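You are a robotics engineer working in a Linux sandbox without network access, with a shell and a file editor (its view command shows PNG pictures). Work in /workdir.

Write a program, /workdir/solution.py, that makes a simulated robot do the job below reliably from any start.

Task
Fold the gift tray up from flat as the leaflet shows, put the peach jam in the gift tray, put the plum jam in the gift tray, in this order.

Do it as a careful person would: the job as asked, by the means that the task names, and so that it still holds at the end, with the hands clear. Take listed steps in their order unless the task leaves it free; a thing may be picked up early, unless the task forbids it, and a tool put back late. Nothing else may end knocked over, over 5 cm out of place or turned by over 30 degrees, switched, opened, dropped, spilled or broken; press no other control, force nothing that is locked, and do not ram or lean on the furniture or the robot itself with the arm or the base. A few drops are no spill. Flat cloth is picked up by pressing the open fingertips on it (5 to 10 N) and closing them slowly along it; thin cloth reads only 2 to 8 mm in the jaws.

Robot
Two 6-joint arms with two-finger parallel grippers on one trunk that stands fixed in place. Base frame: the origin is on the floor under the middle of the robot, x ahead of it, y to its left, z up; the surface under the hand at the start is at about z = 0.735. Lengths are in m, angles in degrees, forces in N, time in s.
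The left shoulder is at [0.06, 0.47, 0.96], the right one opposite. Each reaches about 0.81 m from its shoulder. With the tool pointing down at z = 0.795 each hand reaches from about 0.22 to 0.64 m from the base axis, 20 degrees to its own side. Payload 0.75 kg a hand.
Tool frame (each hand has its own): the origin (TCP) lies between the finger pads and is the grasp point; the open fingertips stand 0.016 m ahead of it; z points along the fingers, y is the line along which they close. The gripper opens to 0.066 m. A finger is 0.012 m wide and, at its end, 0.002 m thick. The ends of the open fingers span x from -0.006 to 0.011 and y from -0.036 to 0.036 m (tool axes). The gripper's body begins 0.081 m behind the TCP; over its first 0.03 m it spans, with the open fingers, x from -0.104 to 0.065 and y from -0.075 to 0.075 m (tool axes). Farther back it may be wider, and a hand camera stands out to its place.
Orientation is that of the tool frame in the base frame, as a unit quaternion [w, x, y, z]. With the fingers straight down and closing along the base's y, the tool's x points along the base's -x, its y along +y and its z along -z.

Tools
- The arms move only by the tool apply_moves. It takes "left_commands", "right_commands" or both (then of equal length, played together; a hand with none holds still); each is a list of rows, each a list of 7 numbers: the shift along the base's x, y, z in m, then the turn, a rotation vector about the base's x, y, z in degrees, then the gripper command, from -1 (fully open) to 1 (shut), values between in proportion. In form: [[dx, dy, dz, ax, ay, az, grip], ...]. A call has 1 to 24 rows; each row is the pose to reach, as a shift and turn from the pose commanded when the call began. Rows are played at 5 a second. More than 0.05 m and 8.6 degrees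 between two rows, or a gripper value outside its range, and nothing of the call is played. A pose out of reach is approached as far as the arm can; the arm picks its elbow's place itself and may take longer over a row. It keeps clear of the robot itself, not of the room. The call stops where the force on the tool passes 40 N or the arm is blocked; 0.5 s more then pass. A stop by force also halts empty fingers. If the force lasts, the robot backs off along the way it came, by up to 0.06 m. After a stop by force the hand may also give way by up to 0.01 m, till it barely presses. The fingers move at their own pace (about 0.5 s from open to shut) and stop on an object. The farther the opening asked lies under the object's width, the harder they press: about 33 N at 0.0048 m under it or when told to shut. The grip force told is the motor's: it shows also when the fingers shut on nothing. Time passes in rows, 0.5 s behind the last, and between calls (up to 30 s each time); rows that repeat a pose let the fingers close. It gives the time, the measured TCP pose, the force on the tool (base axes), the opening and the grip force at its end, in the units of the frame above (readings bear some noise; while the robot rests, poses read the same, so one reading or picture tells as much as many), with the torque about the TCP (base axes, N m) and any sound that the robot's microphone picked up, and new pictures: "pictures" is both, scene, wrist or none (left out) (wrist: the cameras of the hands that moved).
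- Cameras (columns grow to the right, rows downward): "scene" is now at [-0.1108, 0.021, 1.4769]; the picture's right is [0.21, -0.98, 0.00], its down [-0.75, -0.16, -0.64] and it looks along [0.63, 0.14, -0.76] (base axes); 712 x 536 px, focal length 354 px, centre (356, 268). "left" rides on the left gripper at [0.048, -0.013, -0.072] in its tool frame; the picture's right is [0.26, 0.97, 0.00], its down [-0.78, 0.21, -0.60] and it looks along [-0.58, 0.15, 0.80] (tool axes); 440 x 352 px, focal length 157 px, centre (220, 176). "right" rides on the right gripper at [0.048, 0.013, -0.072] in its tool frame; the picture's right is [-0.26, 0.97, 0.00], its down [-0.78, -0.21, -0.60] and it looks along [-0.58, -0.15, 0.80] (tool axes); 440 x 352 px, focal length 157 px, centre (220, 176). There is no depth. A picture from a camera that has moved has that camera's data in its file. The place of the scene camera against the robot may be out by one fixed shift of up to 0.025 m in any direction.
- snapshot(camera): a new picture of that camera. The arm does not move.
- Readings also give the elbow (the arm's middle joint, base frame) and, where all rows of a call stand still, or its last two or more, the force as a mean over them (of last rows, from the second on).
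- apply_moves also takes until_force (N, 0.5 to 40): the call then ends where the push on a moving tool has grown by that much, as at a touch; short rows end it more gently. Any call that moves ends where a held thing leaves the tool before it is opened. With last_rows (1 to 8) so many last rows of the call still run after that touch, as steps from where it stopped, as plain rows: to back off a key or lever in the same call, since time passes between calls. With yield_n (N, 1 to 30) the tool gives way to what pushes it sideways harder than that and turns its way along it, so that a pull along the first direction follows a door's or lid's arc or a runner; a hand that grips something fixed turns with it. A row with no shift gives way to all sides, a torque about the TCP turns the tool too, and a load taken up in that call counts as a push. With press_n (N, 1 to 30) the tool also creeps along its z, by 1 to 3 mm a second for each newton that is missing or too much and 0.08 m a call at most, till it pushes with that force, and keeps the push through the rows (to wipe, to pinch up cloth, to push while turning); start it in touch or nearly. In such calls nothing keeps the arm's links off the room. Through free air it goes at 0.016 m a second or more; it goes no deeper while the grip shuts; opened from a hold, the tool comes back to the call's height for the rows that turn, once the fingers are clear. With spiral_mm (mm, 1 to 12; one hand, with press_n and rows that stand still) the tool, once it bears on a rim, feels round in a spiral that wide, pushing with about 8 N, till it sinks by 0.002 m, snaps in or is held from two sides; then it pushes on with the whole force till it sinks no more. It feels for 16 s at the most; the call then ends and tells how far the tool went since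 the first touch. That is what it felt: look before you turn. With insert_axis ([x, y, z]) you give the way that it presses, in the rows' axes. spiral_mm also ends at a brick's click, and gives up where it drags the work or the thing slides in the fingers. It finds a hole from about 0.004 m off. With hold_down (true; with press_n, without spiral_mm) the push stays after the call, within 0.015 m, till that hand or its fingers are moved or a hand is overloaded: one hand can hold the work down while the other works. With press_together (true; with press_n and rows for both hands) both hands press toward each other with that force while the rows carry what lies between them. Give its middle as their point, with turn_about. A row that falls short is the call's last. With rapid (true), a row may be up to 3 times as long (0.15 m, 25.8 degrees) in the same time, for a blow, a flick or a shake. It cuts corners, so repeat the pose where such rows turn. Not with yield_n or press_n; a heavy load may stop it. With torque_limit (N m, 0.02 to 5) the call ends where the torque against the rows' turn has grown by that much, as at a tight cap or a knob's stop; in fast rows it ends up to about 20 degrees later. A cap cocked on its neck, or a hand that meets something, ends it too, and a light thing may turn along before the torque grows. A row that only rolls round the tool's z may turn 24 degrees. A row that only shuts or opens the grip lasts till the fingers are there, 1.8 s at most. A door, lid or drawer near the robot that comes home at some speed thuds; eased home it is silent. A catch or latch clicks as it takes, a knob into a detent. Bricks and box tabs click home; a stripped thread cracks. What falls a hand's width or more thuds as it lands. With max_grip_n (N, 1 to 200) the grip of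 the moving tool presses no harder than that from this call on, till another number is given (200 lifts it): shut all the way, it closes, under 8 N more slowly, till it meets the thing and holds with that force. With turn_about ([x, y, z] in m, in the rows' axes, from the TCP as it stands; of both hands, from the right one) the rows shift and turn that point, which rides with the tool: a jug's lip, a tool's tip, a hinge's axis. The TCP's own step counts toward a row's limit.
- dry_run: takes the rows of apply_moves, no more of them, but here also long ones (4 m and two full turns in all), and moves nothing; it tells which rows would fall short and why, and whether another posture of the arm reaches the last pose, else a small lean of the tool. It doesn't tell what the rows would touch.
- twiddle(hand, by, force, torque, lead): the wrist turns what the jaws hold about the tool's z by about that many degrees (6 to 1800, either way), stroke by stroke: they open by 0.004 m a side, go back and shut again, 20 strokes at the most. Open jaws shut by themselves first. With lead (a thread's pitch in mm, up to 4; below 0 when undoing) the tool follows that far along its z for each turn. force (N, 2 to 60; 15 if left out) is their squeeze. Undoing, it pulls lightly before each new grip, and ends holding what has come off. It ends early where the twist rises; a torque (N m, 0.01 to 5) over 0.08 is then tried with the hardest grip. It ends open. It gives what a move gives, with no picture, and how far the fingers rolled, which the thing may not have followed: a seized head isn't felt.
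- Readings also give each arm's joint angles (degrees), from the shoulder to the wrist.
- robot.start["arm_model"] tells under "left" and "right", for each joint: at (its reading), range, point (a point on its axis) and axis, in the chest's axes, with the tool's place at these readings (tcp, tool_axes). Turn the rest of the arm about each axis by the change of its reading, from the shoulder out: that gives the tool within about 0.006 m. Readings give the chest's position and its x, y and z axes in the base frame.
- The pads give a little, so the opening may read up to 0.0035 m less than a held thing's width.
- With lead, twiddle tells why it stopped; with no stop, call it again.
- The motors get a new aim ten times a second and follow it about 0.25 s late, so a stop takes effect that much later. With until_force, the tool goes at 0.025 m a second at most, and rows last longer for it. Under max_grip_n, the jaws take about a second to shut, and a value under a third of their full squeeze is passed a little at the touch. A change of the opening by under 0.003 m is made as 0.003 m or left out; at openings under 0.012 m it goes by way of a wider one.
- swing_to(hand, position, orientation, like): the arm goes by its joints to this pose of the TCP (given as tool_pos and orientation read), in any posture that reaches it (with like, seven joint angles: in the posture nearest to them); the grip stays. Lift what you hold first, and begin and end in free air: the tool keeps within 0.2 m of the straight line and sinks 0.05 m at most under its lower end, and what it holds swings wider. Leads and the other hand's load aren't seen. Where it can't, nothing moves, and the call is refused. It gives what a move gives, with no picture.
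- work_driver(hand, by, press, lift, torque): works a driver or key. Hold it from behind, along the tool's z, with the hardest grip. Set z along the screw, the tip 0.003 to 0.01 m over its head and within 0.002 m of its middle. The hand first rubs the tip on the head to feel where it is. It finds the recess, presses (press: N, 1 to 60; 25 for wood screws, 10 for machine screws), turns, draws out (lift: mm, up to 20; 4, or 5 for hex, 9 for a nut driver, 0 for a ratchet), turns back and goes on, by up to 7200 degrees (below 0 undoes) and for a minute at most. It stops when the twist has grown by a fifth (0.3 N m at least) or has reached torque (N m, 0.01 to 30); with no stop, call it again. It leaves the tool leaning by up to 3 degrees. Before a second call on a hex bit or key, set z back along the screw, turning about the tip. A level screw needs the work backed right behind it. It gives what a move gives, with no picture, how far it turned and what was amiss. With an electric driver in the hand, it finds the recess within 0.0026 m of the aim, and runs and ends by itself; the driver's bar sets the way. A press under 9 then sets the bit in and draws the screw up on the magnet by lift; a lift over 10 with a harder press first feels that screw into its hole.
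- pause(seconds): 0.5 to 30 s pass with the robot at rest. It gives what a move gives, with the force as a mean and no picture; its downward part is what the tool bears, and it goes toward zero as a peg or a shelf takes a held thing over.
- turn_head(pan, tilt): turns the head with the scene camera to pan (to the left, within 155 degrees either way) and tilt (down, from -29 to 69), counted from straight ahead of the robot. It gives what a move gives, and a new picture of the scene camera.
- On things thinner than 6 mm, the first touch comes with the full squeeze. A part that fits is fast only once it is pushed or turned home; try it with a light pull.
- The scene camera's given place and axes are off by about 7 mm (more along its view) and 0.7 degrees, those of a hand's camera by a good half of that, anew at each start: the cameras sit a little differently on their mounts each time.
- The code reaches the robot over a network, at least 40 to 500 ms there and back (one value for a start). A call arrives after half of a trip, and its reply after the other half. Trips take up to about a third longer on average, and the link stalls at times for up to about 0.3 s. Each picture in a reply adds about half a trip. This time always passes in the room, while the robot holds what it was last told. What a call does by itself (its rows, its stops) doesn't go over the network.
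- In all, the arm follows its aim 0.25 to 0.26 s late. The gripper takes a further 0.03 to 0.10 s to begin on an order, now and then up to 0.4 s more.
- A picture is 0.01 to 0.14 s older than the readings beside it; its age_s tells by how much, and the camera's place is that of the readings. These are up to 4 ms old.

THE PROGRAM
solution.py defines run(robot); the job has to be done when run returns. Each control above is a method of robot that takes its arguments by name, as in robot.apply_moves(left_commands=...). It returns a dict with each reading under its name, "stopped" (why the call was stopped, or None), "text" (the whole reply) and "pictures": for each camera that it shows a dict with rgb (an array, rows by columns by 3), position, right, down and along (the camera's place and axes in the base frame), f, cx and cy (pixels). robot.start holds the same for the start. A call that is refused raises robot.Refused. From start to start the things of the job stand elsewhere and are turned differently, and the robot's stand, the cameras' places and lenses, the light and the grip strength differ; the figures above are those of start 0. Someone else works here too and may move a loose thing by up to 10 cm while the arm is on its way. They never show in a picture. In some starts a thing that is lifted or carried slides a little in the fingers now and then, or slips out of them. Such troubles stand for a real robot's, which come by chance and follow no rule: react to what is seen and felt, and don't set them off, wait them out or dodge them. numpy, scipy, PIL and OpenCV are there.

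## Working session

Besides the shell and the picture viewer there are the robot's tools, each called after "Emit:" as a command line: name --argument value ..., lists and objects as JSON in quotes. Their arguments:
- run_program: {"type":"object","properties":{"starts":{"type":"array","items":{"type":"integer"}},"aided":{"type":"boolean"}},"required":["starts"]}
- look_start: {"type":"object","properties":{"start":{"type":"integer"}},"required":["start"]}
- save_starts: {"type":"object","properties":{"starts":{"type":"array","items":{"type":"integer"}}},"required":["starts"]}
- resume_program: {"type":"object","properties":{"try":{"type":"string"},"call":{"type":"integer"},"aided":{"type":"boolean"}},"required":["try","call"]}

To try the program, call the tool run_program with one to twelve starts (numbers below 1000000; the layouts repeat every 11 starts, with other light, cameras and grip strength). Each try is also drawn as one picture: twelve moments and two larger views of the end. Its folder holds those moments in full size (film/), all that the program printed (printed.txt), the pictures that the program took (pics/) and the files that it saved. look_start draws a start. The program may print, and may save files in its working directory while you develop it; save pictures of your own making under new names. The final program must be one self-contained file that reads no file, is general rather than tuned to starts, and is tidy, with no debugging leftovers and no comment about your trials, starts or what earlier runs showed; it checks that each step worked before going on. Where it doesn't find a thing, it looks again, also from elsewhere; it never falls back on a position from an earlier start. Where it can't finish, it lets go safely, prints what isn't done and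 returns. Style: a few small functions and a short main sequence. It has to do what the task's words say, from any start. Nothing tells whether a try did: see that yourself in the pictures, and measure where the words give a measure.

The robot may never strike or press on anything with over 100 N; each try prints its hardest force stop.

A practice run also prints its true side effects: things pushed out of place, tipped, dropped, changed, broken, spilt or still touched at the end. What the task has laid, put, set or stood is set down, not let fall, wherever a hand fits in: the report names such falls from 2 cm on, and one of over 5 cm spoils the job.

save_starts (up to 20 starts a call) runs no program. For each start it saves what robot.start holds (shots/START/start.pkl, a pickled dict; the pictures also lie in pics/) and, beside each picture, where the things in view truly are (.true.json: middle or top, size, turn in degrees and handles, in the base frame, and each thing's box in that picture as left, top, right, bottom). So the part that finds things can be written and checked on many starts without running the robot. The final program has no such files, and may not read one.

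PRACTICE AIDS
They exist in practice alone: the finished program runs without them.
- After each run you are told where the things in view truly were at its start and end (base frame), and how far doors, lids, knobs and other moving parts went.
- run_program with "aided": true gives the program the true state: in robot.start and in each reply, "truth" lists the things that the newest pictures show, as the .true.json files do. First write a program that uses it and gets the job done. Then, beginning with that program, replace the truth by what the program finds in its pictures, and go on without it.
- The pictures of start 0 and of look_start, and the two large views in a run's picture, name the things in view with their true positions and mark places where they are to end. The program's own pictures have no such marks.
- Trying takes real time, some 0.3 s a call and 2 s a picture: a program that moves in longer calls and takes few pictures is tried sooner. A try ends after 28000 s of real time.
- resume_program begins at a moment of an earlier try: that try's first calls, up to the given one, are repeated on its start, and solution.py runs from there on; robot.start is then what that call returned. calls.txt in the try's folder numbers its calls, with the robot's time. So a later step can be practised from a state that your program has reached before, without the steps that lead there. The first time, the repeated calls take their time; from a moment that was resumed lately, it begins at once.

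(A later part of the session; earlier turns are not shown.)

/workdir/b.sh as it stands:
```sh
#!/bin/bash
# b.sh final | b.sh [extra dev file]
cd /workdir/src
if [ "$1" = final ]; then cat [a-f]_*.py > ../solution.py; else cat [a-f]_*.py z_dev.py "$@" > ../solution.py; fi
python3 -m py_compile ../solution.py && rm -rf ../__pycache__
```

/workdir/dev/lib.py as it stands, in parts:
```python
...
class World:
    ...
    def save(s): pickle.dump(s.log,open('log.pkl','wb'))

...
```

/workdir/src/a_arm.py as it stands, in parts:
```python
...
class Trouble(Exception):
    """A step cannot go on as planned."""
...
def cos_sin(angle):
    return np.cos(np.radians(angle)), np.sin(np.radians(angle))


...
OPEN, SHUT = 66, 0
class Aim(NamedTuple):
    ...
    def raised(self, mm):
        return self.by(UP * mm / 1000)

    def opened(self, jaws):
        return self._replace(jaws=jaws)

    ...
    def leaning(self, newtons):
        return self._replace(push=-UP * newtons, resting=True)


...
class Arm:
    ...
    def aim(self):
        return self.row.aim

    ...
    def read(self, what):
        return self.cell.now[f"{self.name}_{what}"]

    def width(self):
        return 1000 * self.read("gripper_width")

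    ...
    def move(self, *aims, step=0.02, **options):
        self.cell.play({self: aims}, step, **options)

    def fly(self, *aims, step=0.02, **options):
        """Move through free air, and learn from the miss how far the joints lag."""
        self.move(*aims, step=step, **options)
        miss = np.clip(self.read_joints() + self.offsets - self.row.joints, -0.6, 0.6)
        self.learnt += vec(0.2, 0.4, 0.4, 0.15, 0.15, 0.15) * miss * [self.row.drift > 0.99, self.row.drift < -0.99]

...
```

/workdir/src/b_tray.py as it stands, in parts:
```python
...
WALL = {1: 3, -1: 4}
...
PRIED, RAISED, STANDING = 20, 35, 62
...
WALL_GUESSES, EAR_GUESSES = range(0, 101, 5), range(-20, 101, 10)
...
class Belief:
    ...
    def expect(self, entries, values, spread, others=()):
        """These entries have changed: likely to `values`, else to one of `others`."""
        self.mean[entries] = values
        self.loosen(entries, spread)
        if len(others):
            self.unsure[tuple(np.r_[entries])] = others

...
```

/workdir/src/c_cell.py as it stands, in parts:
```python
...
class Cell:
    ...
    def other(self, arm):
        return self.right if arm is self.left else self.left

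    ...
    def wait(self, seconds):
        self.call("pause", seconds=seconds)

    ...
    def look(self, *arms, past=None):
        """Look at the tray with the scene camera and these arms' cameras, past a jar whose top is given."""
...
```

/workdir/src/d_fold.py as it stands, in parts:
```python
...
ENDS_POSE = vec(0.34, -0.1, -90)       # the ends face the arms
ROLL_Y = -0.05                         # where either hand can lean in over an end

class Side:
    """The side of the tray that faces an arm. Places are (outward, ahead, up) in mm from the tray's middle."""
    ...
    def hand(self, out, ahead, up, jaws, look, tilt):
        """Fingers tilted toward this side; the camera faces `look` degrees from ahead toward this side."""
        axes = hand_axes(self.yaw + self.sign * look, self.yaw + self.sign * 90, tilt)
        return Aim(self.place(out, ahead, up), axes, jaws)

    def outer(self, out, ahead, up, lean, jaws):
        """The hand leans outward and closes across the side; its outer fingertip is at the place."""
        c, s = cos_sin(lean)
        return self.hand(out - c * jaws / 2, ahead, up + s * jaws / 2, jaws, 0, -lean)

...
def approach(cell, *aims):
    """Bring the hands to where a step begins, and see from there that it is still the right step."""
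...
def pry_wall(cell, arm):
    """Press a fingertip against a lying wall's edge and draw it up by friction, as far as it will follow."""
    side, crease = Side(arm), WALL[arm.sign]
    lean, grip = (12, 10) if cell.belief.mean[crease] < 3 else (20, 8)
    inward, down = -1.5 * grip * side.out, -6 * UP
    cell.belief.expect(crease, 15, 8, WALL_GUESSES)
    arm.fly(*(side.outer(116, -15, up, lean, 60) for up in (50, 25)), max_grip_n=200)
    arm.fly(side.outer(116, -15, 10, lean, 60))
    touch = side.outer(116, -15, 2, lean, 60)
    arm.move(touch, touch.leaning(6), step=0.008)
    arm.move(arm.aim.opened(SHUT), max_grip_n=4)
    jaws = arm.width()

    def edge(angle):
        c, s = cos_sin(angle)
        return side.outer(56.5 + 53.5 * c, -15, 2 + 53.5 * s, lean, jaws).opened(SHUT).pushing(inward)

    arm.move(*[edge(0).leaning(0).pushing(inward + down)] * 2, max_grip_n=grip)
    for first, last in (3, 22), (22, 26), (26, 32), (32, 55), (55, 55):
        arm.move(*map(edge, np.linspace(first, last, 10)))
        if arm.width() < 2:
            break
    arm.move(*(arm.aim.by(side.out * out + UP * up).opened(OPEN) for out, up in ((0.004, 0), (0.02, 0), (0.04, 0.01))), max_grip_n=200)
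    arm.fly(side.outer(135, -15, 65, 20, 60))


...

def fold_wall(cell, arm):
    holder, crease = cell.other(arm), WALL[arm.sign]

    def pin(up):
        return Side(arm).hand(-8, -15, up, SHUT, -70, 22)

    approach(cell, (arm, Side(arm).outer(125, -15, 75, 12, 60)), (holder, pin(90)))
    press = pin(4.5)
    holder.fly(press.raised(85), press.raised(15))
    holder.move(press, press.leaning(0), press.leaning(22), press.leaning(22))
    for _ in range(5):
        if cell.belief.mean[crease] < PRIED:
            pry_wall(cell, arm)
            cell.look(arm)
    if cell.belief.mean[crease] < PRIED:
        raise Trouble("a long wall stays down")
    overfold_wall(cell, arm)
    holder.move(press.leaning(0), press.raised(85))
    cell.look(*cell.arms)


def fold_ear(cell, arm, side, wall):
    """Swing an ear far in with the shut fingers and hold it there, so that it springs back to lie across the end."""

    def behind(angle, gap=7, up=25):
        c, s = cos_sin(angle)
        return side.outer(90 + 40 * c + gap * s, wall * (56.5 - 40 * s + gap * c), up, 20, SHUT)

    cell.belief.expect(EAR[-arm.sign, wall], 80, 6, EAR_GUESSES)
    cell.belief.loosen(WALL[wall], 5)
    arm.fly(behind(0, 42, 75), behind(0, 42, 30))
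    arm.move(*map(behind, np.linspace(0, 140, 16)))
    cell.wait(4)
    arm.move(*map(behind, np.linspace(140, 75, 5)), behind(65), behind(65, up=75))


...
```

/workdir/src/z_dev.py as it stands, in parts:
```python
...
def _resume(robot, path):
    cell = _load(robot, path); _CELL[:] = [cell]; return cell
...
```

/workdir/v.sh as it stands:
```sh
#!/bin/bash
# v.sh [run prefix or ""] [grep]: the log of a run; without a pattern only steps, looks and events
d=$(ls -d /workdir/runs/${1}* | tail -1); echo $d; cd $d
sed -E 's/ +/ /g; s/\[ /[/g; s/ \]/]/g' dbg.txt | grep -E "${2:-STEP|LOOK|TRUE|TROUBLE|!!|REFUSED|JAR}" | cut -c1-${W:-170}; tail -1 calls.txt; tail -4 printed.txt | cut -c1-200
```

```bash
cd /workdir; W=150 ./v.sh 072 "." | grep -vE "TRUE|LOOK|TROUBLE" | cut -c1-130
```

```text
/workdir/runs/072_start2
STEP #59 fold_wall left
 #60 l approach [-15 96 81] d [1 0 -1] F4 w60.2 | (420 -62 3) w-:87 e+-:-18 e--:-18
 #61 r approach [-15 -8 90] d [1 2 3] F6 w0.0 | (420 -62 3) w-:87 e+-:-18 e--:-18
 #65 r fold_wall [-15 -8 19] d [-2 -1 0] F4 w0.0 | (420 -62 3) w-:87 e+-:-18 e--:-18
 #66 r fold_wall [-15 -8 4] d [-3 0 -1] F21 w0.0 | (420 -62 3) w-:77 e+-:-18 e--:-18
 #67 l pry_wall [-15 87 31] d [0 -1 2] F6 w60.2 hold [-5 -3 20] | (420 -62 3) w-:77 e+-:-18 e--:-18
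 #68 l pry_wall [-15 87 16] d [-2 1 -3] F8 w60.2 hold [-5 -3 20] | (420 -62 3) w-:77 e+-:-18 e--:-18
 #69 l pry_wall [-15 87 8] d [-3 2 0] F16 w60.7 hold [-4 -2 19] | (420 -62 3) w-:77 e+-:-18 e--:-18
 #70 l pry_wall [-15 87 8] d [-2 4 -1] F20 w54.5 hold [-3 -1 21] | (420 -62 3) w-:77 e+-:-18 e--:-18
 #71 l pry_wall [-15 83 8] d [-1 2 0] F29 w47.6 hold [-3 -3 23] | (420 -62 3) w-:77 e+-:-18 e--:-18
 #72 !! stopped in row 2 (right hand): the force on the tool passed its limit at 40 N (the readings are from after the stop); the 
 #74 l pry_wall [-16 86 7] d [2 6 -2] F17 w25.2 | (422 -66 2) w-:77 e+-:-18 e--:-18
 #75 l let_go [-15 94 86] d [3 2 0] F6 w45.3 | (422 -66 2) w-:77 e+-:-18 e--:-18
 #76 r let_go [-16 -25 82] d [1 -1 0] F6 w0.0 | (422 -67 2) w-:77 e+-:-18 e--:-18
STEP #76 fold_wall left
 #77 l approach [-15 96 81] d [2 2 1] F5 w60.3 | (422 -67 2) w-:77 e+-:-18 e--:-18
 #78 r approach [-15 -8 90] d [1 -1 -1] F6 w0.0 | (422 -67 2) w-:77 e+-:-18 e--:-18
 #82 r fold_wall [-15 -8 19] d [1 -2 0] F5 w0.0 | (422 -67 2) w-:77 e+-:-18 e--:-18
 #83 r fold_wall [-15 -8 4] d [0 -2 0] F19 w0.0 | (422 -66 2) w-:74 e+-:-18 e--:-18
 #84 l pry_wall [-15 87 31] d [0 1 -1] F5 w60.3 hold [2 1 20] | (422 -66 2) w-:74 e+-:-18 e--:-18
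 #85 l pry_wall [-15 87 16] d [0 1 0] F5 w60.3 hold [2 2 20] | (422 -66 2) w-:74 e+-:-18 e--:-18
 #86 l pry_wall [-15 87 8] d [0 3 -3] F15 w60.3 hold [2 2 19] | (422 -66 2) w-:74 e+-:-18 e--:-18
 #87 l pry_wall [-15 87 8] d [1 6 -5] F14 w47.3 hold [1 1 19] | (422 -66 2) w-:75 e+-:-18 e--:-18
 #88 l pry_wall [-15 87 7] d [0 3 -4] F30 w37.0 hold [2 -1 21] | (423 -68 2) w-:75 e+-:-18 e--:-18
 #89 !! stopped in row 2 (right hand): the force on the tool passed its limit at 40 N (the readings are from after the stop); the 
 #91 l pry_wall [-13 90 3] d [1 5 -3] F11 w12.2 | (425 -75 2) w-:75 e+-:-18 e--:-18
 #92 l let_go [-12 99 82] d [2 0 3] F9 w32.2 | (426 -75 2) w-:75 e+-:-18 e--:-18
 #93 r let_go [-13 -28 82] d [3 -1 4] F12 w0.0 | (425 -76 2) w-:75 e+-:-18 e--:-18
STEP #93 fold_wall left
 #94 l approach [-15 96 81] d [-1 0 3] F5 w60.2 | (425 -76 2) w-:75 e+-:-18 e--:-18
 #95 r approach [-15 -8 90] d [-2 -2 0] F5 w0.0 | (425 -76 2) w-:75 e+-:-18 e--:-18
 #99 r fold_wall [-15 -8 19] d [0 0 0] F4 w0.0 | (425 -76 2) w-:75 e+-:-18 e--:-18
 #100 r fold_wall [-15 -8 4] d [0 -1 -1] F23 w0.0 | (426 -75 2) w-:75 e+-:-18 e--:-18
 #101 l pry_wall [-15 87 31] d [-1 1 -1] F4 w60.2 hold [0 1 22] | (426 -75 2) w-:75 e+-:-18 e--:-18
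 #102 l pry_wall [-15 87 16] d [-2 2 -2] F8 w60.2 hold [1 1 21] | (426 -75 2) w-:75 e+-:-18 e--:-18
 #103 l pry_wall [-15 87 8] d [-3 3 -5] F19 w60.4 hold [2 0 22] | (426 -75 2) w-:75 e+-:-18 e--:-18
 #104 l pry_wall [-15 87 8] d [-1 6 -8] F11 w35.9 hold [-3 -1 22] | (426 -75 2) w-:75 e+-:-18 e--:-18
 #105 l pry_wall [-15 92 6] d [0 1 -6] F17 w31.1 hold [-1 -2 22] | (427 -76 2) w-:75 e+-:-18 e--:-18
 #106 !! stopped in row 7 (right hand): the force on the tool passed its limit at 40 N (the readings are from after the stop); the
 #108 l pry_wall [-13 95 0] d [1 3 -2] F8 w10.4 | (430 -82 1) w-:75 e+-:-18 e--:-18
 #109 l let_go [-13 103 79] d [2 -1 0] F7 w30.5 | (430 -82 1) w-:75 e+-:-18 e--:-18
 #110 r let_go [-13 -27 82] d [3 0 3] F7 w0.0 | (429 -82 1) w-:75 e+-:-18 e--:-18
STEP #110 fold_wall left
 #111 l approach [-15 96 81] d [4 -5 3] F4 w59.5 | (429 -82 1) w-:75 e+-:-18 e--:-18
 #112 r approach [-15 -8 90] d [0 1 2] F7 w0.0 | (429 -82 1) w-:75 e+-:-18 e--:-18
 #116 r fold_wall [-15 -8 19] d [-2 0 -1] F4 w0.0 | (429 -82 1) w-:75 e+-:-18 e--:-18
 #117 r fold_wall [-15 -8 4] d [-1 0 0] F20 w0.0 | (430 -82 1) w-:75 e+-:-18 e--:-18
 #118 l pry_wall [-15 87 31] d [1 -1 2] F6 w59.5 hold [-6 -3 20] | (430 -82 1) w-:75 e+-:-18 e--:-18
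 #119 l pry_wall [-15 87 16] d [1 -1 2] F4 w59.5 hold [-5 -4 19] | (430 -82 1) w-:75 e+-:-18 e--:-18
 #120 l pry_wall [-15 87 8] d [-2 3 -6] F8 w59.4 hold [-4 -3 19] | (430 -82 1) w-:75 e+-:-18 e--:-18
 #121 l pry_wall [-15 87 8] d [-1 8 -9] F16 w30.2 hold [0 -1 22] | (430 -82 1) w-:75 e+-:-18 e--:-18
 #122 l pry_wall [-15 95 5] d [-1 2 -7] F15 w23.6 hold [-1 -1 22] | (430 -82 1) w-:75 e+-:-18 e--:-18
 #123 !! stopped in row 8 (right hand): the force on the tool passed its limit at 40 N (the readings are from after the stop); the
 #125 l pry_wall [-14 100 0] d [1 2 -1] F9 w0.0 | (432 -88 1) w-:75 e+-:-18 e--:-18
 #126 l let_go [-13 108 80] d [1 0 1] F6 w0.0 | (432 -88 1) w-:75 e+-:-18 e--:-18
 #127 r let_go [-14 -26 82] d [0 -1 1] F6 w0.0 | (432 -88 1) w-:75 e+-:-18 e--:-18
STEP #127 fold_wall left
 #128 l approach [-15 96 81] d [0 -2 1] F4 w60.2 | (432 -88 1) w-:75 e+-:-18 e--:-18
 #129 r approach [-15 -8 90] d [2 0 1] F5 w0.0 | (432 -88 1) w-:75 e+-:-18 e--:-18
 #133 r fold_wall [-15 -8 19] d [0 -3 -1] F6 w0.0 | (432 -88 1) w-:75 e+-:-18 e--:-18
 #134 r fold_wall [-15 -8 4] d [-1 -3 -1] F24 w0.0 | (433 -87 1) w-:73 e+-:-18 e--:-18
 #135 l pry_wall [-15 87 31] d [-3 1 -5] F15 w60.2 hold [1 -1 25] | (433 -87 1) w-:72 e+-:-18 e--:-18
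 #136 l pry_wall [-15 87 16] d [0 -1 1] F5 w60.2 hold [0 -1 25] | (433 -87 1) w-:72 e+-:-18 e--:-18
 #137 l pry_wall [-15 87 8] d [-1 1 -6] F10 w60.0 hold [-1 -2 24] | (433 -87 1) w-:72 e+-:-18 e--:-18
 #138 l pry_wall [-15 87 8] d [-1 5 -8] F14 w37.7 hold [-3 -3 23] | (433 -87 1) w-:72 e+-:-18 e--:-18
 #139 l pry_wall [-15 92 6] d [0 2 -6] F15 w31.9 hold [-2 -3 23] | (433 -88 1) w-:72 e+-:-18 e--:-18
 #140 l pry_wall [-15 88 26] d [1 8 -20] F15 w23.4 hold [-2 -7 27] | (434 -89 0) w+:8 w-:72 e+-:-18 e--:-18
 #141 l pry_wall [-15 86 29] d [2 10 -21] F23 w21.2 hold [-2 -5 25] | (434 -90 0) w+:11 w-:72 e+-:-18 e--:-18
 #142 l pry_wall [-15 83 34] d [4 10 -18] F13 w20.7 hold [-2 -8 26] | (435 -91 -1) w+:20 w-:72 e+-:-18 e--:-18
 #143 l pry_wall [-15 69 50] d [-4 -13 4] F17 w0.7 hold [-1 -5 26] | (435 -91 -1) w+:5 w-:72 e+-:-18 e--:-18
 #144 l pry_wall [-15 109 60] d [1 0 0] F19 w65.6 hold [-2 -6 24] | (435 -91 -1) w+:5 w-:72 e+-:-18 e--:-18
 #145 l pry_wall [-15 107 75] d [0 1 1] F17 w59.6 hold [0 -6 24] | (435 -91 -1) w+:5 w-:72 e+-:-18 e--:-18
 #148 l pry_wall [-15 88 35] d [-2 1 -2] F15 w59.6 hold [-1 -5 25] | (435 -91 -1) w+:5 w-:72 e+-:-18 e--:-18
 #149 l pry_wall [-15 88 20] d [-2 0 -1] F14 w59.6 hold [-1 -6 25] | (435 -91 -1) w+:5 w-:72 e+-:-18 e--:-18
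 #150 l pry_wall [-15 88 12] d [-1 1 -4] F5 w59.6 hold [-1 -5 25] | (435 -91 -1) w+:5 w-:72 e+-:-18 e--:-18
 #151 l pry_wall [-15 88 12] d [0 10 -13] F8 w18.7 hold [0 -7 25] | (435 -91 -1) w+:4 w-:72 e+-:-18 e--:-18
 #152 l pry_wall [-15 101 5] d [0 -1 -6] F10 w14.0 hold [0 -5 24] | (435 -91 -1) w+:4 w-:72 e+-:-18 e--:-18
 #153 l pry_wall [-15 97 25] d [0 -3 -1] F11 w5.4 hold [1 -6 26] | (436 -91 -1) w+:36 w-:72 e+-:-18 e--:-18
 #154 l pry_wall [-15 96 29] d [0 -4 0] F11 w4.8 hold [-2 -6 25] | (436 -91 -1) w+:41 w-:72 e+-:-18 e--:-18
 #155 l pry_wall [-15 93 34] d [0 -5 0] F12 w3.9 hold [-1 -5 25] | (436 -91 -1) w+:49 w-:72 e+-:-18 e--:-18
 #156 !! stopped in row 8 (left hand): the held thing left the tool; the commanded pose is now the measured one
 #159 l pry_wall [-15 78 49] d [0 -11 8] F17 w0.0 hold [-1 -6 23] | (436 -91 -1) w+:24 w-:72 e+-:-18 e--:-18
 #160 l pry_wall [-15 118 59] d [3 -2 0] F17 w66.0 hold [0 -6 25] | (436 -91 -1) w+:24 w-:72 e+-:-18 e--:-18
 #161 l pry_wall [-15 107 75] d [1 1 -3] F7 w60.0 hold [-1 -5 24] | (436 -91 -1) w+:24 w-:72 e+-:-18 e--:-18
 #164 l overfold_wall [25 120 5] d [1 -1 2] F12 w0.0 hold [-1 -6 25] | (436 -91 -1) w+:24 w-:72 e+-:-18 e--:-18
 #166 l overfold_wall [25 18 18] d [6 4 8] F29 w0.0 hold [-1 -4 24] | (436 -91 -2) w+:140 w-:72 e++:-9 e+-:-18 e-+:-9 e--:-18
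 #168 l overfold_wall [25 116 80] d [2 0 1] F15 w0.0 hold [-1 -6 24] | (436 -91 -2) w+:84 w-:72 e++:-5 e+-:-18 e-+:-5 e--:-18
 #169 r fold_wall [-19 -7 89] d [-1 -1 0] F7 w0.0 | (435 -90 -2) w+:84 w-:72 e++:-5 e+-:-18 e-+:-5 e--:-18
172 291.0 s snapshot
Beginning anew: stopped in row 2 (right hand): the force on the tool passed its limit at 40 N (the readings are from after the sto
Beginning anew: stopped in row 2 (right hand): the force on the tool passed its limit at 40 N (the readings are from after the sto
Beginning anew: stopped in row 7 (right hand): the force on the tool passed its limit at 40 N (the readings are from after the sto
Beginning anew: stopped in row 8 (right hand): the force on the tool passed its limit at 40 N (the readings are from after the sto
```

```bash
cd /workdir; cat > /tmp/x.py <<'E'
def run(robot):
    cell=_resume(robot,'/workdir/runs/071_start2/state059.pkl')
    global overfold_wall
    overfold_wall=lambda *a: None
    try: fold_wall(cell, cell.left)
    except Trouble: pass
E
sed -i 's/lean, grip = (12, 10) if cell.belief.mean\[crease\] < 3 else (20, 8)/lean, grip = 12 if cell.belief.mean[crease] < 3 else 20, 7.5/; s/press.leaning(22), press.leaning(22)/press.leaning(18), press.leaning(18)/' src/d_fold.py; ./b.sh /tmp/x.py
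```

```text
(no output)
```

Emit:
resume_program --try "071_start2" --call 59 --aided true

```text
start 2: the program ran to its end; ended at 133 s after 15 calls; force stops 1, the hardest at 40 N; side effects: gift tray is still touched; gift tray back is still touched; picture: runs/073_start2/film.png
truly, at the start (base frame, m): gift tray middle [0.418, -0.121, 0.736], turned 35.0 degrees; peach jam middle [0.396, 0.23, 0.782], turned -37.0 degrees; gift tray inside top [0.416, -0.118, 0.738], turned 35.0 degrees; plum jam middle [0.475, 0.308, 0.782], turned -57.0 degrees; small jam board middle [0.436, 0.269, 0.741], turned -45.0 degrees; gift tray left back ear middle [0.278, -0.12, 0.736], turned to 0.0 degrees (shut 90.0, open 0.0); gift tray left outer wall middle [0.32, -0.19, 0.736], turned to 0.0 degrees (shut 90.0, open 0.0); gift tray left wall top middle [0.296, -0.207, 0.736], turned to -0.0 degrees (shut 90.0, open 0.0); gift tray back wall middle [0.37, -0.053, 0.736], turned to -0.0 degrees (shut 90.0, open 0.0); gift tray left inner wall middle [0.272, -0.224, 0.736], turned to -0.0 degrees (shut 90.0, open 0.0); gift tray right back ear middle [0.465, 0.012, 0.736], turned to -0.0 degrees (shut 90.0, open 0.0); gift tray left front ear middle [0.372, -0.254, 0.736], turned to -0.0 degrees (shut 90.0, open 0.0); gift tray front wall middle [0.466, -0.189, 0.736], turned to -0.0 degrees (shut 90.0, open 0.0); gift tray right inner wall middle [0.565, -0.017, 0.736], turned to -0.0 degrees (shut 90.0, open 0.0); gift tray right outer wall middle [0.516, -0.051, 0.736], turned to 0.0 degrees (shut 90.0, open 0.0); gift tray right wall top middle [0.541, -0.034, 0.736], turned to -0.0 degrees (shut 90.0, open 0.0)
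truly, at the end (base frame, m): gift tray middle [0.422, -0.068, 0.736], turned 2.0 degrees; peach jam middle [0.396, 0.23, 0.782], turned -37.0 degrees; gift tray inside top [0.422, -0.064, 0.738], turned 2.0 degrees; plum jam middle [0.475, 0.308, 0.782], turned -57.0 degrees; gift tray back wall middle [0.419, 0.015, 0.737], turned to 0.2 degrees (shut 90.0, open 0.0); gift tray front wall middle [0.425, -0.131, 0.762], turned to 76.3 degrees (shut 90.0, open 0.0); gift tray left back ear middle [0.305, 0.009, 0.737], turned to 0.0 degrees (shut 90.0, open 0.0); gift tray left outer wall middle [0.303, -0.073, 0.737], turned to 0.2 degrees (shut 90.0, open 0.0); gift tray left front ear middle [0.312, -0.142, 0.759], turned to -17.6 degrees (shut 90.0, open 0.0); gift tray right back ear middle [0.534, 0.018, 0.737], turned to 0.0 degrees (shut 90.0, open 0.0); gift tray left wall top middle [0.273, -0.074, 0.737], turned to 0.1 degrees (shut 90.0, open 0.0); gift tray right outer wall middle [0.542, -0.063, 0.737], turned to 0.1 degrees (shut 90.0, open 0.0); gift tray right front ear middle [0.539, -0.133, 0.759], turned to -17.6 degrees (shut 90.0, open 0.0); gift tray left inner wall middle [0.243, -0.075, 0.737], turned to -0.0 degrees (shut 90.0, open 0.0); gift tray right wall top middle [0.572, -0.062, 0.737], turned to -0.2 degrees (shut 90.0, open 0.0); gift tray right inner wall middle [0.601, -0.061, 0.737], turned to 0.2 degrees (shut 90.0, open 0.0)
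truly, parts that move: gift tray left back ear turns from 90 (shut) to 0 (open) degrees: 0 at the start, 0 to 0 on the way, 0 at the end; gift tray left outer wall turns from 90 (shut) to 0 (open) degrees: 0 at the start, 0 to 0.4 on the way, 0.2 at the end; gift tray left wall top turns from 90 (shut) to 0 (open) degrees: -0 at the start, -0 to 0.1 on the way, 0.1 at the end; gift tray back wall turns from 90 (shut) to 0 (open) degrees: -0 at the start, -0 to 3 on the way, 0.2 at the end; gift tray left inner wall turns from 90 (shut) to 0 (open) degrees: -0 at the start, -0 to -0 on the way, -0 at the end; gift tray right back ear turns from 90 (shut) to 0 (open) degrees: -0 at the start, -0 to -0 on the way, 0 at the end; gift tray left front ear turns from 90 (shut) to 0 (open) degrees: -0 at the start, -17.6 to -0 on the way, -17.6 at the end; gift tray front wall turns from 90 (shut) to 0 (open) degrees: -0 at the start, -0 to 87.4 on the way, 76.3 at the end
```

```bash
cd /workdir; W=150 ./v.sh "" "." | grep -vE "TRUE|LOOK|TROUBLE" | cut -c1-110 | sed 's/e+-.*//'
```

```text
/workdir/runs/073_start2
STEP #59 fold_wall left
 #60 l approach [-15 96 81] d [1 0 -1] F5 w60.2 | (420 -62 3) w-:87 
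 #61 r approach [-15 -8 90] d [1 2 3] F6 w0.0 | (420 -62 3) w-:87 
 #65 r fold_wall [-15 -8 19] d [-2 0 1] F4 w0.0 | (420 -62 3) w-:87 
 #66 r fold_wall [-15 -8 4] d [-2 -1 0] F18 w0.0 | (420 -62 3) w-:76 
 #67 l pry_wall [-15 87 31] d [0 0 2] F5 w60.2 hold [-1 -1 18] | (420 -62 3) w-:76 
 #68 l pry_wall [-15 87 16] d [-1 0 -1] F5 w60.2 hold [-2 -1 19] | (420 -62 3) w-:76 
 #69 l pry_wall [-15 87 8] d [-1 1 0] F13 w60.3 hold [-2 -1 18] | (420 -62 3) w-:76 
 #70 l pry_wall [-15 87 8] d [-1 5 -1] F17 w48.7 hold [-1 -1 20] | (420 -62 3) w-:76 
 #71 l pry_wall [-15 86 7] d [0 1 -1] F17 w43.3 hold [-2 -1 20] | (420 -62 3) w-:76 
 #72 !! stopped in row 4 (right hand): the force on the tool passed its limit at 40 N (the readings are from a
 #74 l pry_wall [-14 88 9] d [1 6 -5] F17 w17.7 | (422 -68 2) w-:76 
74 132.9 s swing_to
```

```bash
cd /workdir; ls runs/073_start2 runs/073_start2/film | head -60; cat dev/col.py | head -60
```

```text
runs/073_start2:
calls.txt
dbg.txt
film
film.png
look064.pkl
o064_left.jpg
o064_right.jpg
o064_scene.jpg
pics
printed.txt
solution.py
state059.pkl
state060.pkl
state061.pkl
state062.pkl
state063.pkl
state064.pkl
state065.pkl
state066.pkl
state067.pkl
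state068.pkl
state069.pkl
state070.pkl
state071.pkl
state072.pkl
state073.pkl

runs/073_start2/film:
00_108s.png
01_108s.png
02_116s.png
03_116s.png
04_116s.png
05_116s.png
06_122s.png
07_122s.png
08_129s.png
09_129s.png
10_133s.png
11_133s.png
exec(open('/workdir/dev/lib.py').read()); exec(open('/workdir/dev/vis.py').read())
from scipy.spatial import cKDTree
def box(x,y,z,st=7):
    g=[np.linspace(a,b,max(2,int(np.ceil((b-a)/st))+1)) for a,b in(x,y,z)]
    P=np.stack(np.meshgrid(*g,indexing='ij'),-1).reshape(-1,3)
    return P[np.any((P==[x[0],y[0],z[0]])|(P==[x[1],y[1],z[1]]),1)]
def body(side):
    s=1 if side=='left' else -1
    rail=box((-27,27),(-75,75),(-112,-81)); rail[:,0]*=1-0.4*np.abs(rail[:,1])/75
    return np.r_[rail,box((-27,27),(-27,27),(-160,-112)),box((-22,22),(-35,35),(-225,-160)),box((-104,-58),(-23,23),(-128,-85)),box((-58,-27),(-15,15),(-128,-100)),box((25,60),(-s*13-10,-s*13+10),(-90,-62))]/1000
def fingers(w,upto=16):
    P=[]
    for z in np.arange(-81,upto+.1,6):
        t=(16-z)/97
        for s in(1,-1):
            for x in np.linspace(-2-18*t,8+14*t,4):
                for y in np.linspace(w/2,w/2+2+40*t,4): P.append((x,s*y,z))
    return np.array(P)/1000
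BODY={n:body(n) for n in('left','right')}
KIN={n:Kin(MODEL[n]) for n in MODEL}
def solve(n,tip,R):
    K=KIN[n]; p=tip-R@TIP; az=np.degrees(np.arctan2(p[1]-K.pt[0][1],p[0]-.06)); sg=-1 if n=='left' else 1
    look=np.degrees(np.arctan2(-R[1,0],-R[0,0]))
    best=None
    for q6 in (wrap(sg*az*1.0-look*(1 if n=='right' else -1)),):
        q,e=K.ik(p,R,[sg*az,50,70,0,70,q6])
        best=(q,e)
    return best
def cloud(n,tip,R,w,q):
    p=tip-R@TIP; P=np.r_[BODY[n],fingers(w)]@R.T+p
    K=KIN[n]; wr=p-R[:,2]*.2
    Rq=rot(K.ax[0],q[0]-K.at[0]); el=K.pt[1]+Rq@rot(K.ax[1],q[1]-K.at[1])@(K.pt[2]-K.pt[1])
    d=(el-wr)/np.linalg.norm(el-wr); a=np.cross(d,[0,0,1]); a/=np.linalg.norm(a); b=np.cross(d,a)
    F=[wr+d*t+.032*(a*np.cos(f)+b*np.sin(f)) for t in np.arange(-.02,.3,.012) for f in np.arange(0,6.28,.5)]
    return np.r_[P,F]
def gap(A,B): return cKDTree(A).query(B)[0].min()*1000
def tray_cloud(st):
    P=[]
    for o,a,b,n,shape in panels(st)[1:]:
        for p,q in zip(shape,np.roll(shape,-1,0)):
            for t in np.linspace(0,1,int(np.linalg.norm(q-p)/5)+2): xy=p+t*(q-p); P.append(o+(xy[0]*a+xy[1]*b)/1000)
    return np.array(P)
def cs(a): return np.cos(np.radians(a)),np.sin(np.radians(a))
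def H(n,tip,R,w):
    q,e=solve(n,tip,R); return cloud(n,tip,R,w,q),q,e
```

View /workdir/runs/073_start2/film.png

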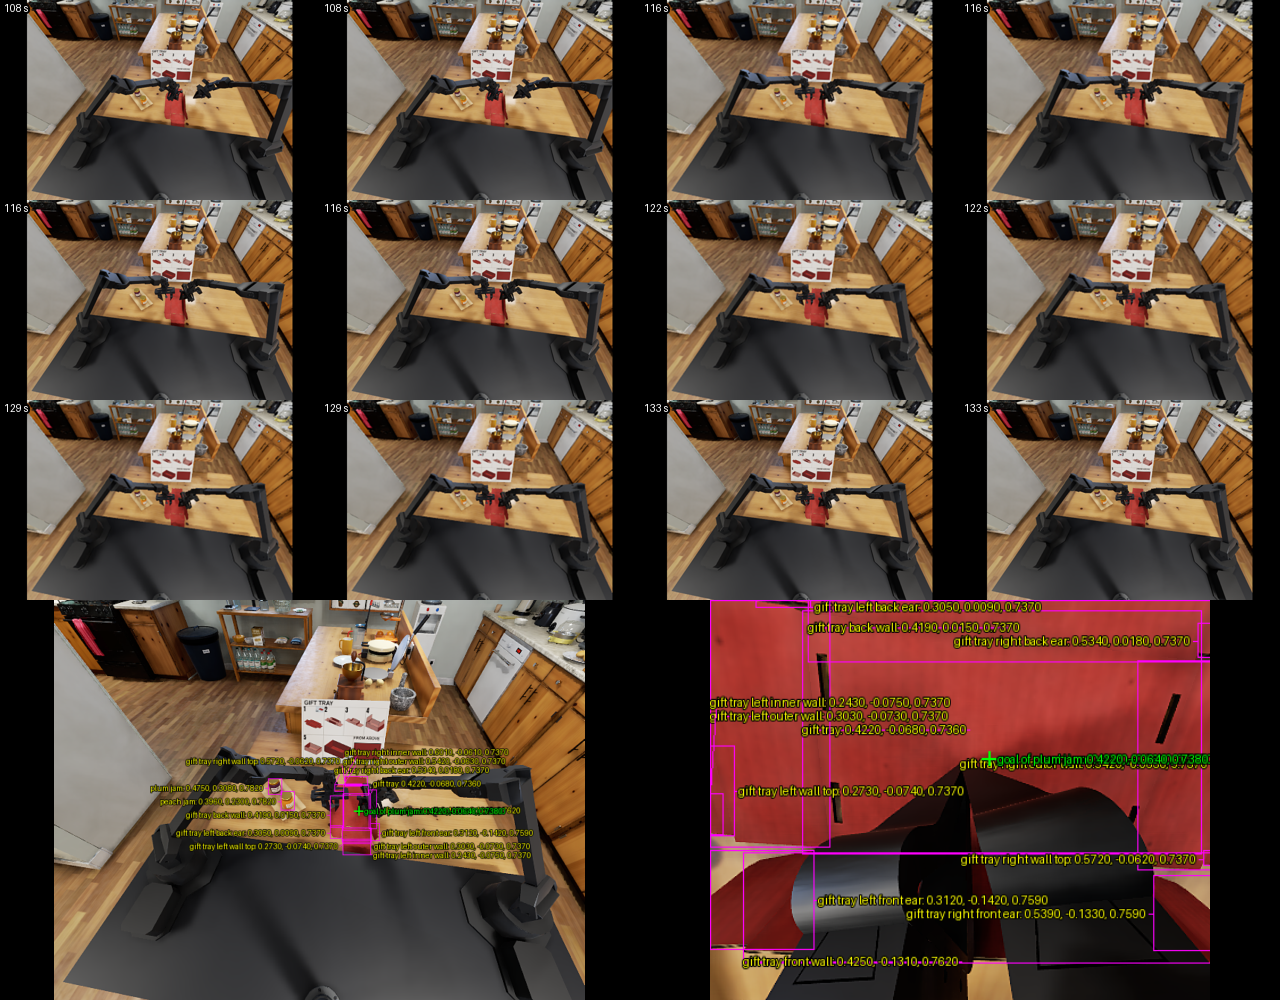

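```bash
cd /workdir; mkdir -p /tmp/v; python3 -c "
from PIL import Image
ims=[Image.open('runs/073_start2/film/'+n) for n in ('08_129s.png','11_133s.png')]
print(ims[0].size)
w,h=ims[0].size
o=Image.new('RGB',(1200,560))
for k,i in enumerate(ims): o.paste(i.crop((int(w*.40),int(h*.38),int(w*.68),int(h*.38+w*.28*560/600))).resize((600,560),Image.LANCZOS),(600*k,0))
o.save('/tmp/v/a.png')"
```

```text
(640, 400)
```

View /tmp/v/a.png

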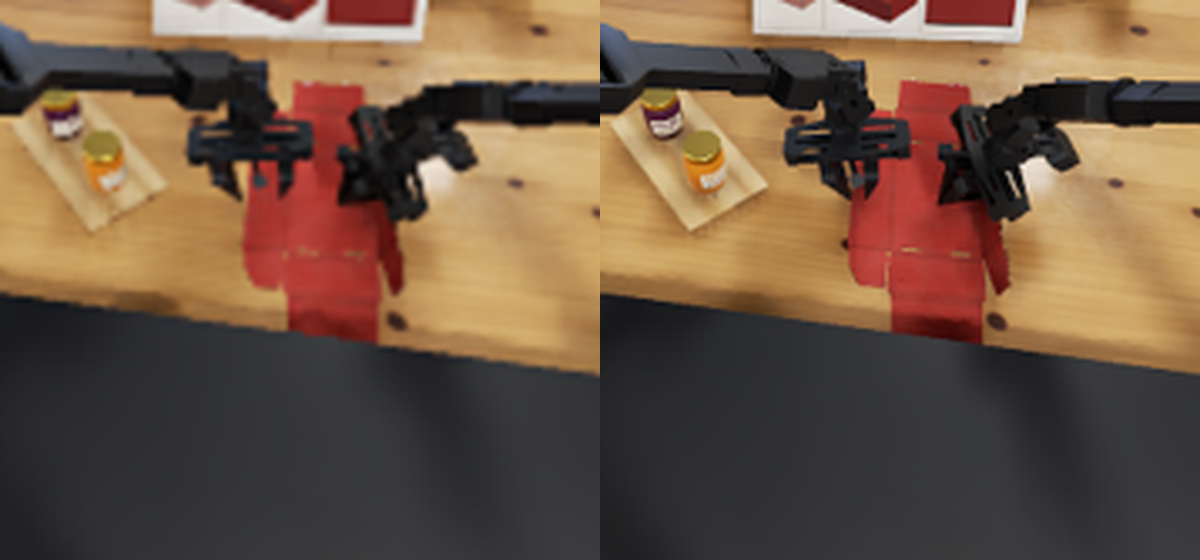

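```bash
cd /workdir; sed -i 's/return Side(arm).hand(-8, -15, up, SHUT, -70, 22)/return Side(arm).hand(-18, -15, up, SHUT, -70, 10)/' src/d_fold.py; ./b.sh /tmp/x.py
```

```text
(no output)
```

Emit:
resume_program --try "071_start2" --call 59 --aided true

```text
start 2: the program ran to its end; ended at 134 s after 15 calls; force stops 1, the hardest at 40 N; side effects: gift tray is still touched; gift tray back is still touched; picture: runs/074_start2/film.png
truly, at the start (base frame, m): gift tray middle [0.418, -0.121, 0.736], turned 35.0 degrees; peach jam middle [0.396, 0.23, 0.782], turned -37.0 degrees; gift tray inside top [0.416, -0.118, 0.738], turned 35.0 degrees; plum jam middle [0.475, 0.308, 0.782], turned -57.0 degrees; small jam board middle [0.436, 0.269, 0.741], turned -45.0 degrees; gift tray left back ear middle [0.278, -0.12, 0.736], turned to 0.0 degrees (shut 90.0, open 0.0); gift tray left outer wall middle [0.32, -0.19, 0.736], turned to 0.0 degrees (shut 90.0, open 0.0); gift tray left wall top middle [0.296, -0.207, 0.736], turned to -0.0 degrees (shut 90.0, open 0.0); gift tray back wall middle [0.37, -0.053, 0.736], turned to -0.0 degrees (shut 90.0, open 0.0); gift tray left inner wall middle [0.272, -0.224, 0.736], turned to -0.0 degrees (shut 90.0, open 0.0); gift tray right back ear middle [0.465, 0.012, 0.736], turned to -0.0 degrees (shut 90.0, open 0.0); gift tray left front ear middle [0.372, -0.254, 0.736], turned to -0.0 degrees (shut 90.0, open 0.0); gift tray front wall middle [0.466, -0.189, 0.736], turned to -0.0 degrees (shut 90.0, open 0.0); gift tray right inner wall middle [0.565, -0.017, 0.736], turned to -0.0 degrees (shut 90.0, open 0.0); gift tray right outer wall middle [0.516, -0.051, 0.736], turned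 to 0.0 degrees (shut 90.0, open 0.0); gift tray right wall top middle [0.541, -0.034, 0.736], turned to -0.0 degrees (shut 90.0, open 0.0)
truly, at the end (base frame, m): gift tray middle [0.422, -0.07, 0.736], turned 3.0 degrees; peach jam middle [0.396, 0.23, 0.782], turned -37.0 degrees; gift tray inside top [0.422, -0.066, 0.738], turned 3.0 degrees; plum jam middle [0.475, 0.308, 0.782], turned -57.0 degrees; gift tray back wall middle [0.419, 0.013, 0.737], turned to 0.6 degrees (shut 90.0, open 0.0); gift tray front wall middle [0.425, -0.13, 0.763], turned to 83.5 degrees (shut 90.0, open 0.0); gift tray left back ear middle [0.304, 0.006, 0.737], turned to 0.0 degrees (shut 90.0, open 0.0); gift tray left outer wall middle [0.303, -0.076, 0.737], turned to 0.2 degrees (shut 90.0, open 0.0); gift tray left front ear middle [0.312, -0.142, 0.761], turned to -17.6 degrees (shut 90.0, open 0.0); gift tray right back ear middle [0.533, 0.016, 0.737], turned to 0.0 degrees (shut 90.0, open 0.0); gift tray left wall top middle [0.273, -0.077, 0.737], turned to 0.0 degrees (shut 90.0, open 0.0); gift tray right front ear middle [0.539, -0.132, 0.761], turned to -17.6 degrees (shut 90.0, open 0.0); gift tray right outer wall middle [0.542, -0.065, 0.737], turned to 0.1 degrees (shut 90.0, open 0.0); gift tray left inner wall middle [0.243, -0.078, 0.737], turned to -0.0 degrees (shut 90.0, open 0.0); gift tray right wall top middle [0.572, -0.064, 0.737], turned to -0.2 degrees (shut 90.0, open 0.0); gift tray right inner wall middle [0.601, -0.062, 0.737], turned to 0.2 degrees (shut 90.0, open 0.0)
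truly, parts that move: gift tray left back ear turns from 90 (shut) to 0 (open) degrees: 0 at the start, 0 to 0 on the way, 0 at the end; gift tray left outer wall turns from 90 (shut) to 0 (open) degrees: 0 at the start, 0 to 1 on the way, 0.2 at the end; gift tray left wall top turns from 90 (shut) to 0 (open) degrees: -0 at the start, -0 to 0.1 on the way, 0 at the end; gift tray back wall turns from 90 (shut) to 0 (open) degrees: -0 at the start, -0 to 5 on the way, 0.6 at the end; gift tray left inner wall turns from 90 (shut) to 0 (open) degrees: -0 at the start, -0 to -0 on the way, -0 at the end; gift tray right back ear turns from 90 (shut) to 0 (open) degrees: -0 at the start, -0 to -0 on the way, 0 at the end; gift tray left front ear turns from 90 (shut) to 0 (open) degrees: -0 at the start, -17.6 to -0 on the way, -17.6 at the end; gift tray front wall turns from 90 (shut) to 0 (open) degrees: -0 at the start, -0 to 87.4 on the way, 83.5 at the end
```

```bash
cd /workdir; W=150 ./v.sh "" "." | grep -vE "TRUE|LOOK|TROUBLE" | cut -c1-110 | sed 's/e+-.*//'
```

```text
/workdir/runs/074_start2
STEP #59 fold_wall left
 #60 l approach [-15 96 81] d [1 0 -1] F5 w60.2 | (420 -62 3) w-:87 
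 #61 r approach [-15 -18 90] d [1 3 2] F5 w0.0 | (420 -62 3) w-:87 
 #65 r fold_wall [-15 -18 19] d [-1 0 1] F3 w0.0 | (420 -62 3) w-:87 
 #66 r fold_wall [-15 -18 4] d [-3 -1 -1] F16 w0.0 | (420 -62 3) w-:84 
 #67 l pry_wall [-15 87 31] d [0 -1 1] F5 w60.2 hold [-3 -2 17] | (420 -62 3) w-:84 
 #68 l pry_wall [-15 87 16] d [-1 0 -1] F5 w60.2 hold [-2 -2 18] | (420 -62 3) w-:84 
 #69 l pry_wall [-15 87 8] d [-1 0 0] F15 w60.4 hold [-1 -1 15] | (420 -62 3) w-:84 
 #70 l pry_wall [-15 87 8] d [0 5 -2] F19 w48.2 hold [-3 -2 17] | (420 -62 3) w-:84 
 #71 l pry_wall [-15 86 7] d [0 1 0] F16 w42.7 hold [-1 -1 17] | (420 -62 3) w-:84 
 #72 !! stopped in row 5 (right hand): the force on the tool passed its limit at 40 N (the readings are from a
 #74 l pry_wall [-14 89 11] d [1 5 -6] F3 w14.1 | (422 -70 3) w-:84 
74 133.9 s swing_to
```

```bash
cd /workdir; python3 - <<'E'
p='src/d_fold.py'; s=open(p).read()
s=s.replace("lean, grip = 12 if cell.belief.mean[crease] < 3 else 20, 7.5","lean, grip = (12, 10) if cell.belief.mean[crease] < 3 else (20, 8)")
a=s.index('def fold_wall(cell, arm):'); b=s.index('def fold_ear(cell')
s=s[:a]+'''def pin_floor(holder, press, newtons):
    holder.fly(holder.aim.raised(max(0, 1000 * (press.tip - holder.aim.tip)[2] + 85)), press.raised(85), press.raised(22))
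    holder.move(press, press.leaning(0), press.leaning(newtons), press.leaning(newtons))


def scoop_wall(cell, arm):
    """Lift the blank by its standing wall, lay the other wall's edge on a slanted finger, and sweep that wall up."""
    holder, side, crease = cell.other(arm), Side(arm), WALL[arm.sign]
    holder.fly(side.hand(-62, 0, 90, 40, 0, 0), side.hand(-62, 0, 25, 40, 0, 0))
    holder.move(side.hand(-57, 0, 25, SHUT, 0, 0), max_grip_n=25)
    if holder.width() < 0.8:
        raise Trouble("a long wall was missed")
    cell.belief.expect(1, SCOOP_Y, 0.004)
    cell.belief.expect(crease, 33, 8, WALL_GUESSES)
    side = Side(arm)

    def under(angle):
        c, s = cos_sin(angle)
        return side.outer(56.5 + 41 * c, 25, 4 + 36 * s, np.interp(angle, (0, 70), (40, 25)), 60)

    holder.move(holder.aim.raised(12), side.hand(-60, 0, 45, SHUT, 0, 10), carrying=True)
    arm.fly(*(side.outer(122, 25, up, 40, 60) for up in (70, 30, 5)))
    arm.move(under(0), step=0.01)
    holder.move(side.hand(-59, 0, 26, SHUT, 0, 5), step=0.006, carrying=True)
    holder.move(*[holder.aim.opened(34)] * 3, max_grip_n=200)
    pin_floor(holder, side.hand(-8, -15, 4.5, SHUT, -70, 22), 14)
    arm.move(*map(under, range(0, 76, 5)), step=0.01)
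    cell.wait(1)
    arm.move(under(45), side.outer(120, 25, 35, 30, 60), side.outer(135, 25, 65, 20, 60))


def fold_wall(cell, arm):
    holder, crease = cell.other(arm), WALL[arm.sign]
    scoop = cell.belief.mean[crease] < PRIED and cell.belief.mean[WALL[-arm.sign]] > STANDING

    def pin(up):
        return Side(arm).hand(-8, -15, up, SHUT, -70, 22)

    approach(cell, (arm, Side(arm).outer(125, -15, 75, 12, 60)), (holder, Side(arm).hand(-62, 0, 90, 40, 0, 0) if scoop else pin(90)))
    if scoop:
        scoop_wall(cell, arm)
        cell.look(arm)
    else:
        pin_floor(holder, pin(4.5), 22)
        for _ in range(5):
            if cell.belief.mean[crease] < PRIED:
                pry_wall(cell, arm)
                cell.look(arm)
    if cell.belief.mean[crease] < PRIED:
        raise Trouble("a long wall stays down")
    overfold_wall(cell, arm)
    holder.move(holder.aim.leaning(0), holder.aim.raised(85))
    cell.look(*cell.arms)


'''+s[b:]
s=s.replace("ROLL_Y = -0.05 ","SCOOP_Y = -0.095                       # where the left hand can lean far out without nearing the jars\nROLL_Y = -0.05 ")
open(p,'w').write(s)
E
cat > /tmp/x.py <<'E'
def run(robot):
    cell=_resume(robot,'/workdir/runs/071_start2/state059.pkl')
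    try: fold_wall(cell, cell.left)
    except Trouble: pass
E
./b.sh /tmp/x.py
```

```text
(no output)
```

Emit:
resume_program --try "071_start2" --call 59 --aided true

```text
start 2: the program ran to its end; ended at 141 s after 19 calls; force stops 0; side effects: gift tray is still touched; picture: runs/075_start2/film.png
truly, at the start (base frame, m): gift tray middle [0.418, -0.121, 0.736], turned 35.0 degrees; peach jam middle [0.396, 0.23, 0.782], turned -37.0 degrees; gift tray inside top [0.416, -0.118, 0.738], turned 35.0 degrees; plum jam middle [0.475, 0.308, 0.782], turned -57.0 degrees; small jam board middle [0.436, 0.269, 0.741], turned -45.0 degrees; gift tray left back ear middle [0.278, -0.12, 0.736], turned to 0.0 degrees (shut 90.0, open 0.0); gift tray left outer wall middle [0.32, -0.19, 0.736], turned to 0.0 degrees (shut 90.0, open 0.0); gift tray left wall top middle [0.296, -0.207, 0.736], turned to -0.0 degrees (shut 90.0, open 0.0); gift tray back wall middle [0.37, -0.053, 0.736], turned to -0.0 degrees (shut 90.0, open 0.0); gift tray left inner wall middle [0.272, -0.224, 0.736], turned to -0.0 degrees (shut 90.0, open 0.0); gift tray right back ear middle [0.465, 0.012, 0.736], turned to -0.0 degrees (shut 90.0, open 0.0); gift tray left front ear middle [0.372, -0.254, 0.736], turned to -0.0 degrees (shut 90.0, open 0.0); gift tray front wall middle [0.466, -0.189, 0.736], turned to -0.0 degrees (shut 90.0, open 0.0); gift tray right inner wall middle [0.565, -0.017, 0.736], turned to -0.0 degrees (shut 90.0, open 0.0); gift tray right outer wall middle [0.516, -0.051, 0.736], turned to 0.0 degrees (shut 90.0, open 0.0); gift tray right wall top middle [0.541, -0.034, 0.736], turned to -0.0 degrees (shut 90.0, open 0.0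)
truly, at the end (base frame, m): gift tray middle [0.423, -0.103, 0.736], turned 2.0 degrees; peach jam middle [0.396, 0.23, 0.782], turned -37.0 degrees; gift tray inside top [0.423, -0.099, 0.738], turned 2.0 degrees; plum jam middle [0.475, 0.308, 0.782], turned -57.0 degrees; gift tray front wall middle [0.425, -0.162, 0.763], turned to 85.9 degrees (shut 90.0, open 0.0); gift tray back wall middle [0.42, -0.02, 0.737], turned to 1.1 degrees (shut 90.0, open 0.0); gift tray left outer wall middle [0.303, -0.108, 0.737], turned to 0.1 degrees (shut 90.0, open 0.0); gift tray left front ear middle [0.312, -0.173, 0.761], turned to -17.6 degrees (shut 90.0, open 0.0); gift tray right back ear middle [0.534, -0.017, 0.737], turned to 0.0 degrees (shut 90.0, open 0.0); gift tray left back ear middle [0.305, -0.026, 0.737], turned to 0.0 degrees (shut 90.0, open 0.0); gift tray left wall top middle [0.273, -0.109, 0.737], turned to 0.1 degrees (shut 90.0, open 0.0); gift tray right outer wall middle [0.543, -0.099, 0.737], turned to 0.1 degrees (shut 90.0, open 0.0); gift tray right front ear middle [0.539, -0.165, 0.761], turned to -17.6 degrees (shut 90.0, open 0.0); gift tray left inner wall middle [0.244, -0.11, 0.737], turned to -0.0 degrees (shut 90.0, open 0.0); gift tray right wall top middle [0.573, -0.098, 0.737], turned to -0.2 degrees (shut 90.0, open 0.0); gift tray right inner wall middle [0.602, -0.097, 0.737], turned to 0.2 degrees (shut 90.0, open 0.0)
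truly, parts that move: gift tray left back ear turns from 90 (shut) to 0 (open) degrees: 0 at the start, 0 to 0 on the way, 0 at the end; gift tray left outer wall turns from 90 (shut) to 0 (open) degrees: 0 at the start, 0 to 0.1 on the way, 0.1 at the end; gift tray left wall top turns from 90 (shut) to 0 (open) degrees: -0 at the start, -0 to 0.1 on the way, 0.1 at the end; gift tray back wall turns from 90 (shut) to 0 (open) degrees: -0 at the start, -0 to 3.5 on the way, 1.1 at the end; gift tray left inner wall turns from 90 (shut) to 0 (open) degrees: -0 at the start, -0 to -0 on the way, -0 at the end; gift tray right back ear turns from 90 (shut) to 0 (open) degrees: -0 at the start, -0 to -0 on the way, 0 at the end; gift tray left front ear turns from 90 (shut) to 0 (open) degrees: -0 at the start, -17.6 to -0 on the way, -17.6 at the end; gift tray front wall turns from 90 (shut) to 0 (open) degrees: -0 at the start, -0 to 87.4 on the way, 85.9 at the end
```

```bash
cd /workdir; W=150 ./v.sh "" "." | cut -c1-130 | sed 's/e+-.*//'
```

```text
/workdir/runs/075_start2
STEP #59 fold_wall left
 #60 l approach [-15 96 81] d [0 0 -1] F5 w60.2 | (420 -62 3) w-:87 
 #61 r approach [0 -62 90] d [2 0 3] F6 w40.0 | (420 -62 3) w-:87 
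 LOOK #64 slr pts 416 agr 0.95 (422 -61 3) w-:88 
 TRUE (420 -62 3) w-:87 
 #65 r scoop_wall [0 -62 25] d [0 0 1] F5 w40.0 | (420 -62 3) w-:87 
 #66 r scoop_wall [0 -57 25] d [-1 -1 1] F15 w19.0 | (420 -62 3) w-:87 
 #67 r scoop_wall [0 -60 45] d [0 -2 0] F15 w1.8 | (422 -98 2) w-:75 
 #68 l scoop_wall [25 99 24] d [1 0 1] F12 w60.2 | (421 -98 2) w-:75 
 #69 l scoop_wall [25 75 23] d [2 4 0] F18 w60.4 | (423 -100 2) w-:75 
 #70 r scoop_wall [0 -59 26] d [1 -5 0] F16 w1.8 | (423 -101 2) w-:86 
 #71 r scoop_wall [0 -59 26] d [0 -1 0] F12 w33.8 | (423 -102 2) w-:87 
 #72 r pin_floor [-15 -8 26] d [-4 -1 -1] F4 w0.0 | (423 -103 2) w-:87 
 #73 r pin_floor [-15 -8 4] d [-2 1 0] F14 w0.0 | (423 -103 2) w+:4 w-:86 
 #74 l scoop_wall [25 40 51] d [-1 0 -3] F22 w60.2 hold [-3 0 15] | (423 -103 2) w-:86 
 #76 l scoop_wall [25 107 75] d [0 -1 1] F6 w60.2 hold [-1 0 16] | (423 -103 2) w-:86 
 LOOK #78 sl pts 333 agr 0.93 (425 -102 2) w-:88 
 TRUE (423 -103 2) w-:86 
TROUBLE #78 fold_wall a long wall stays down
78 140.5 s snapshot
```

```bash
cd /workdir; python3 - <<'E'
p='src/d_fold.py'; s=open(p).read()
s=s.replace("holder.move(side.hand(-57, 0, 25, SHUT, 0, 0), max_grip_n=25)","holder.move(side.hand(-57, 0, 25, 40, 0, 0), side.hand(-57, 0, 25, SHUT, 0, 0), max_grip_n=25)")
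s=s.replace("holder.move(holder.aim.raised(12), side.hand(-60, 0, 45, SHUT, 0, 10), carrying=True)","holder.move(holder.aim.raised(12), side.hand(-63, 0, 65, SHUT, 0, 16), carrying=True)")
s=s.replace("holder.move(side.hand(-59, 0, 26, SHUT, 0, 5), step=0.006, carrying=True)","holder.move(side.hand(-59, 0, 26, SHUT, 0, 7), step=0.008, carrying=True)")
open(p,'w').write(s)
E
./b.sh /tmp/x.py
```

```text
(no output)
```

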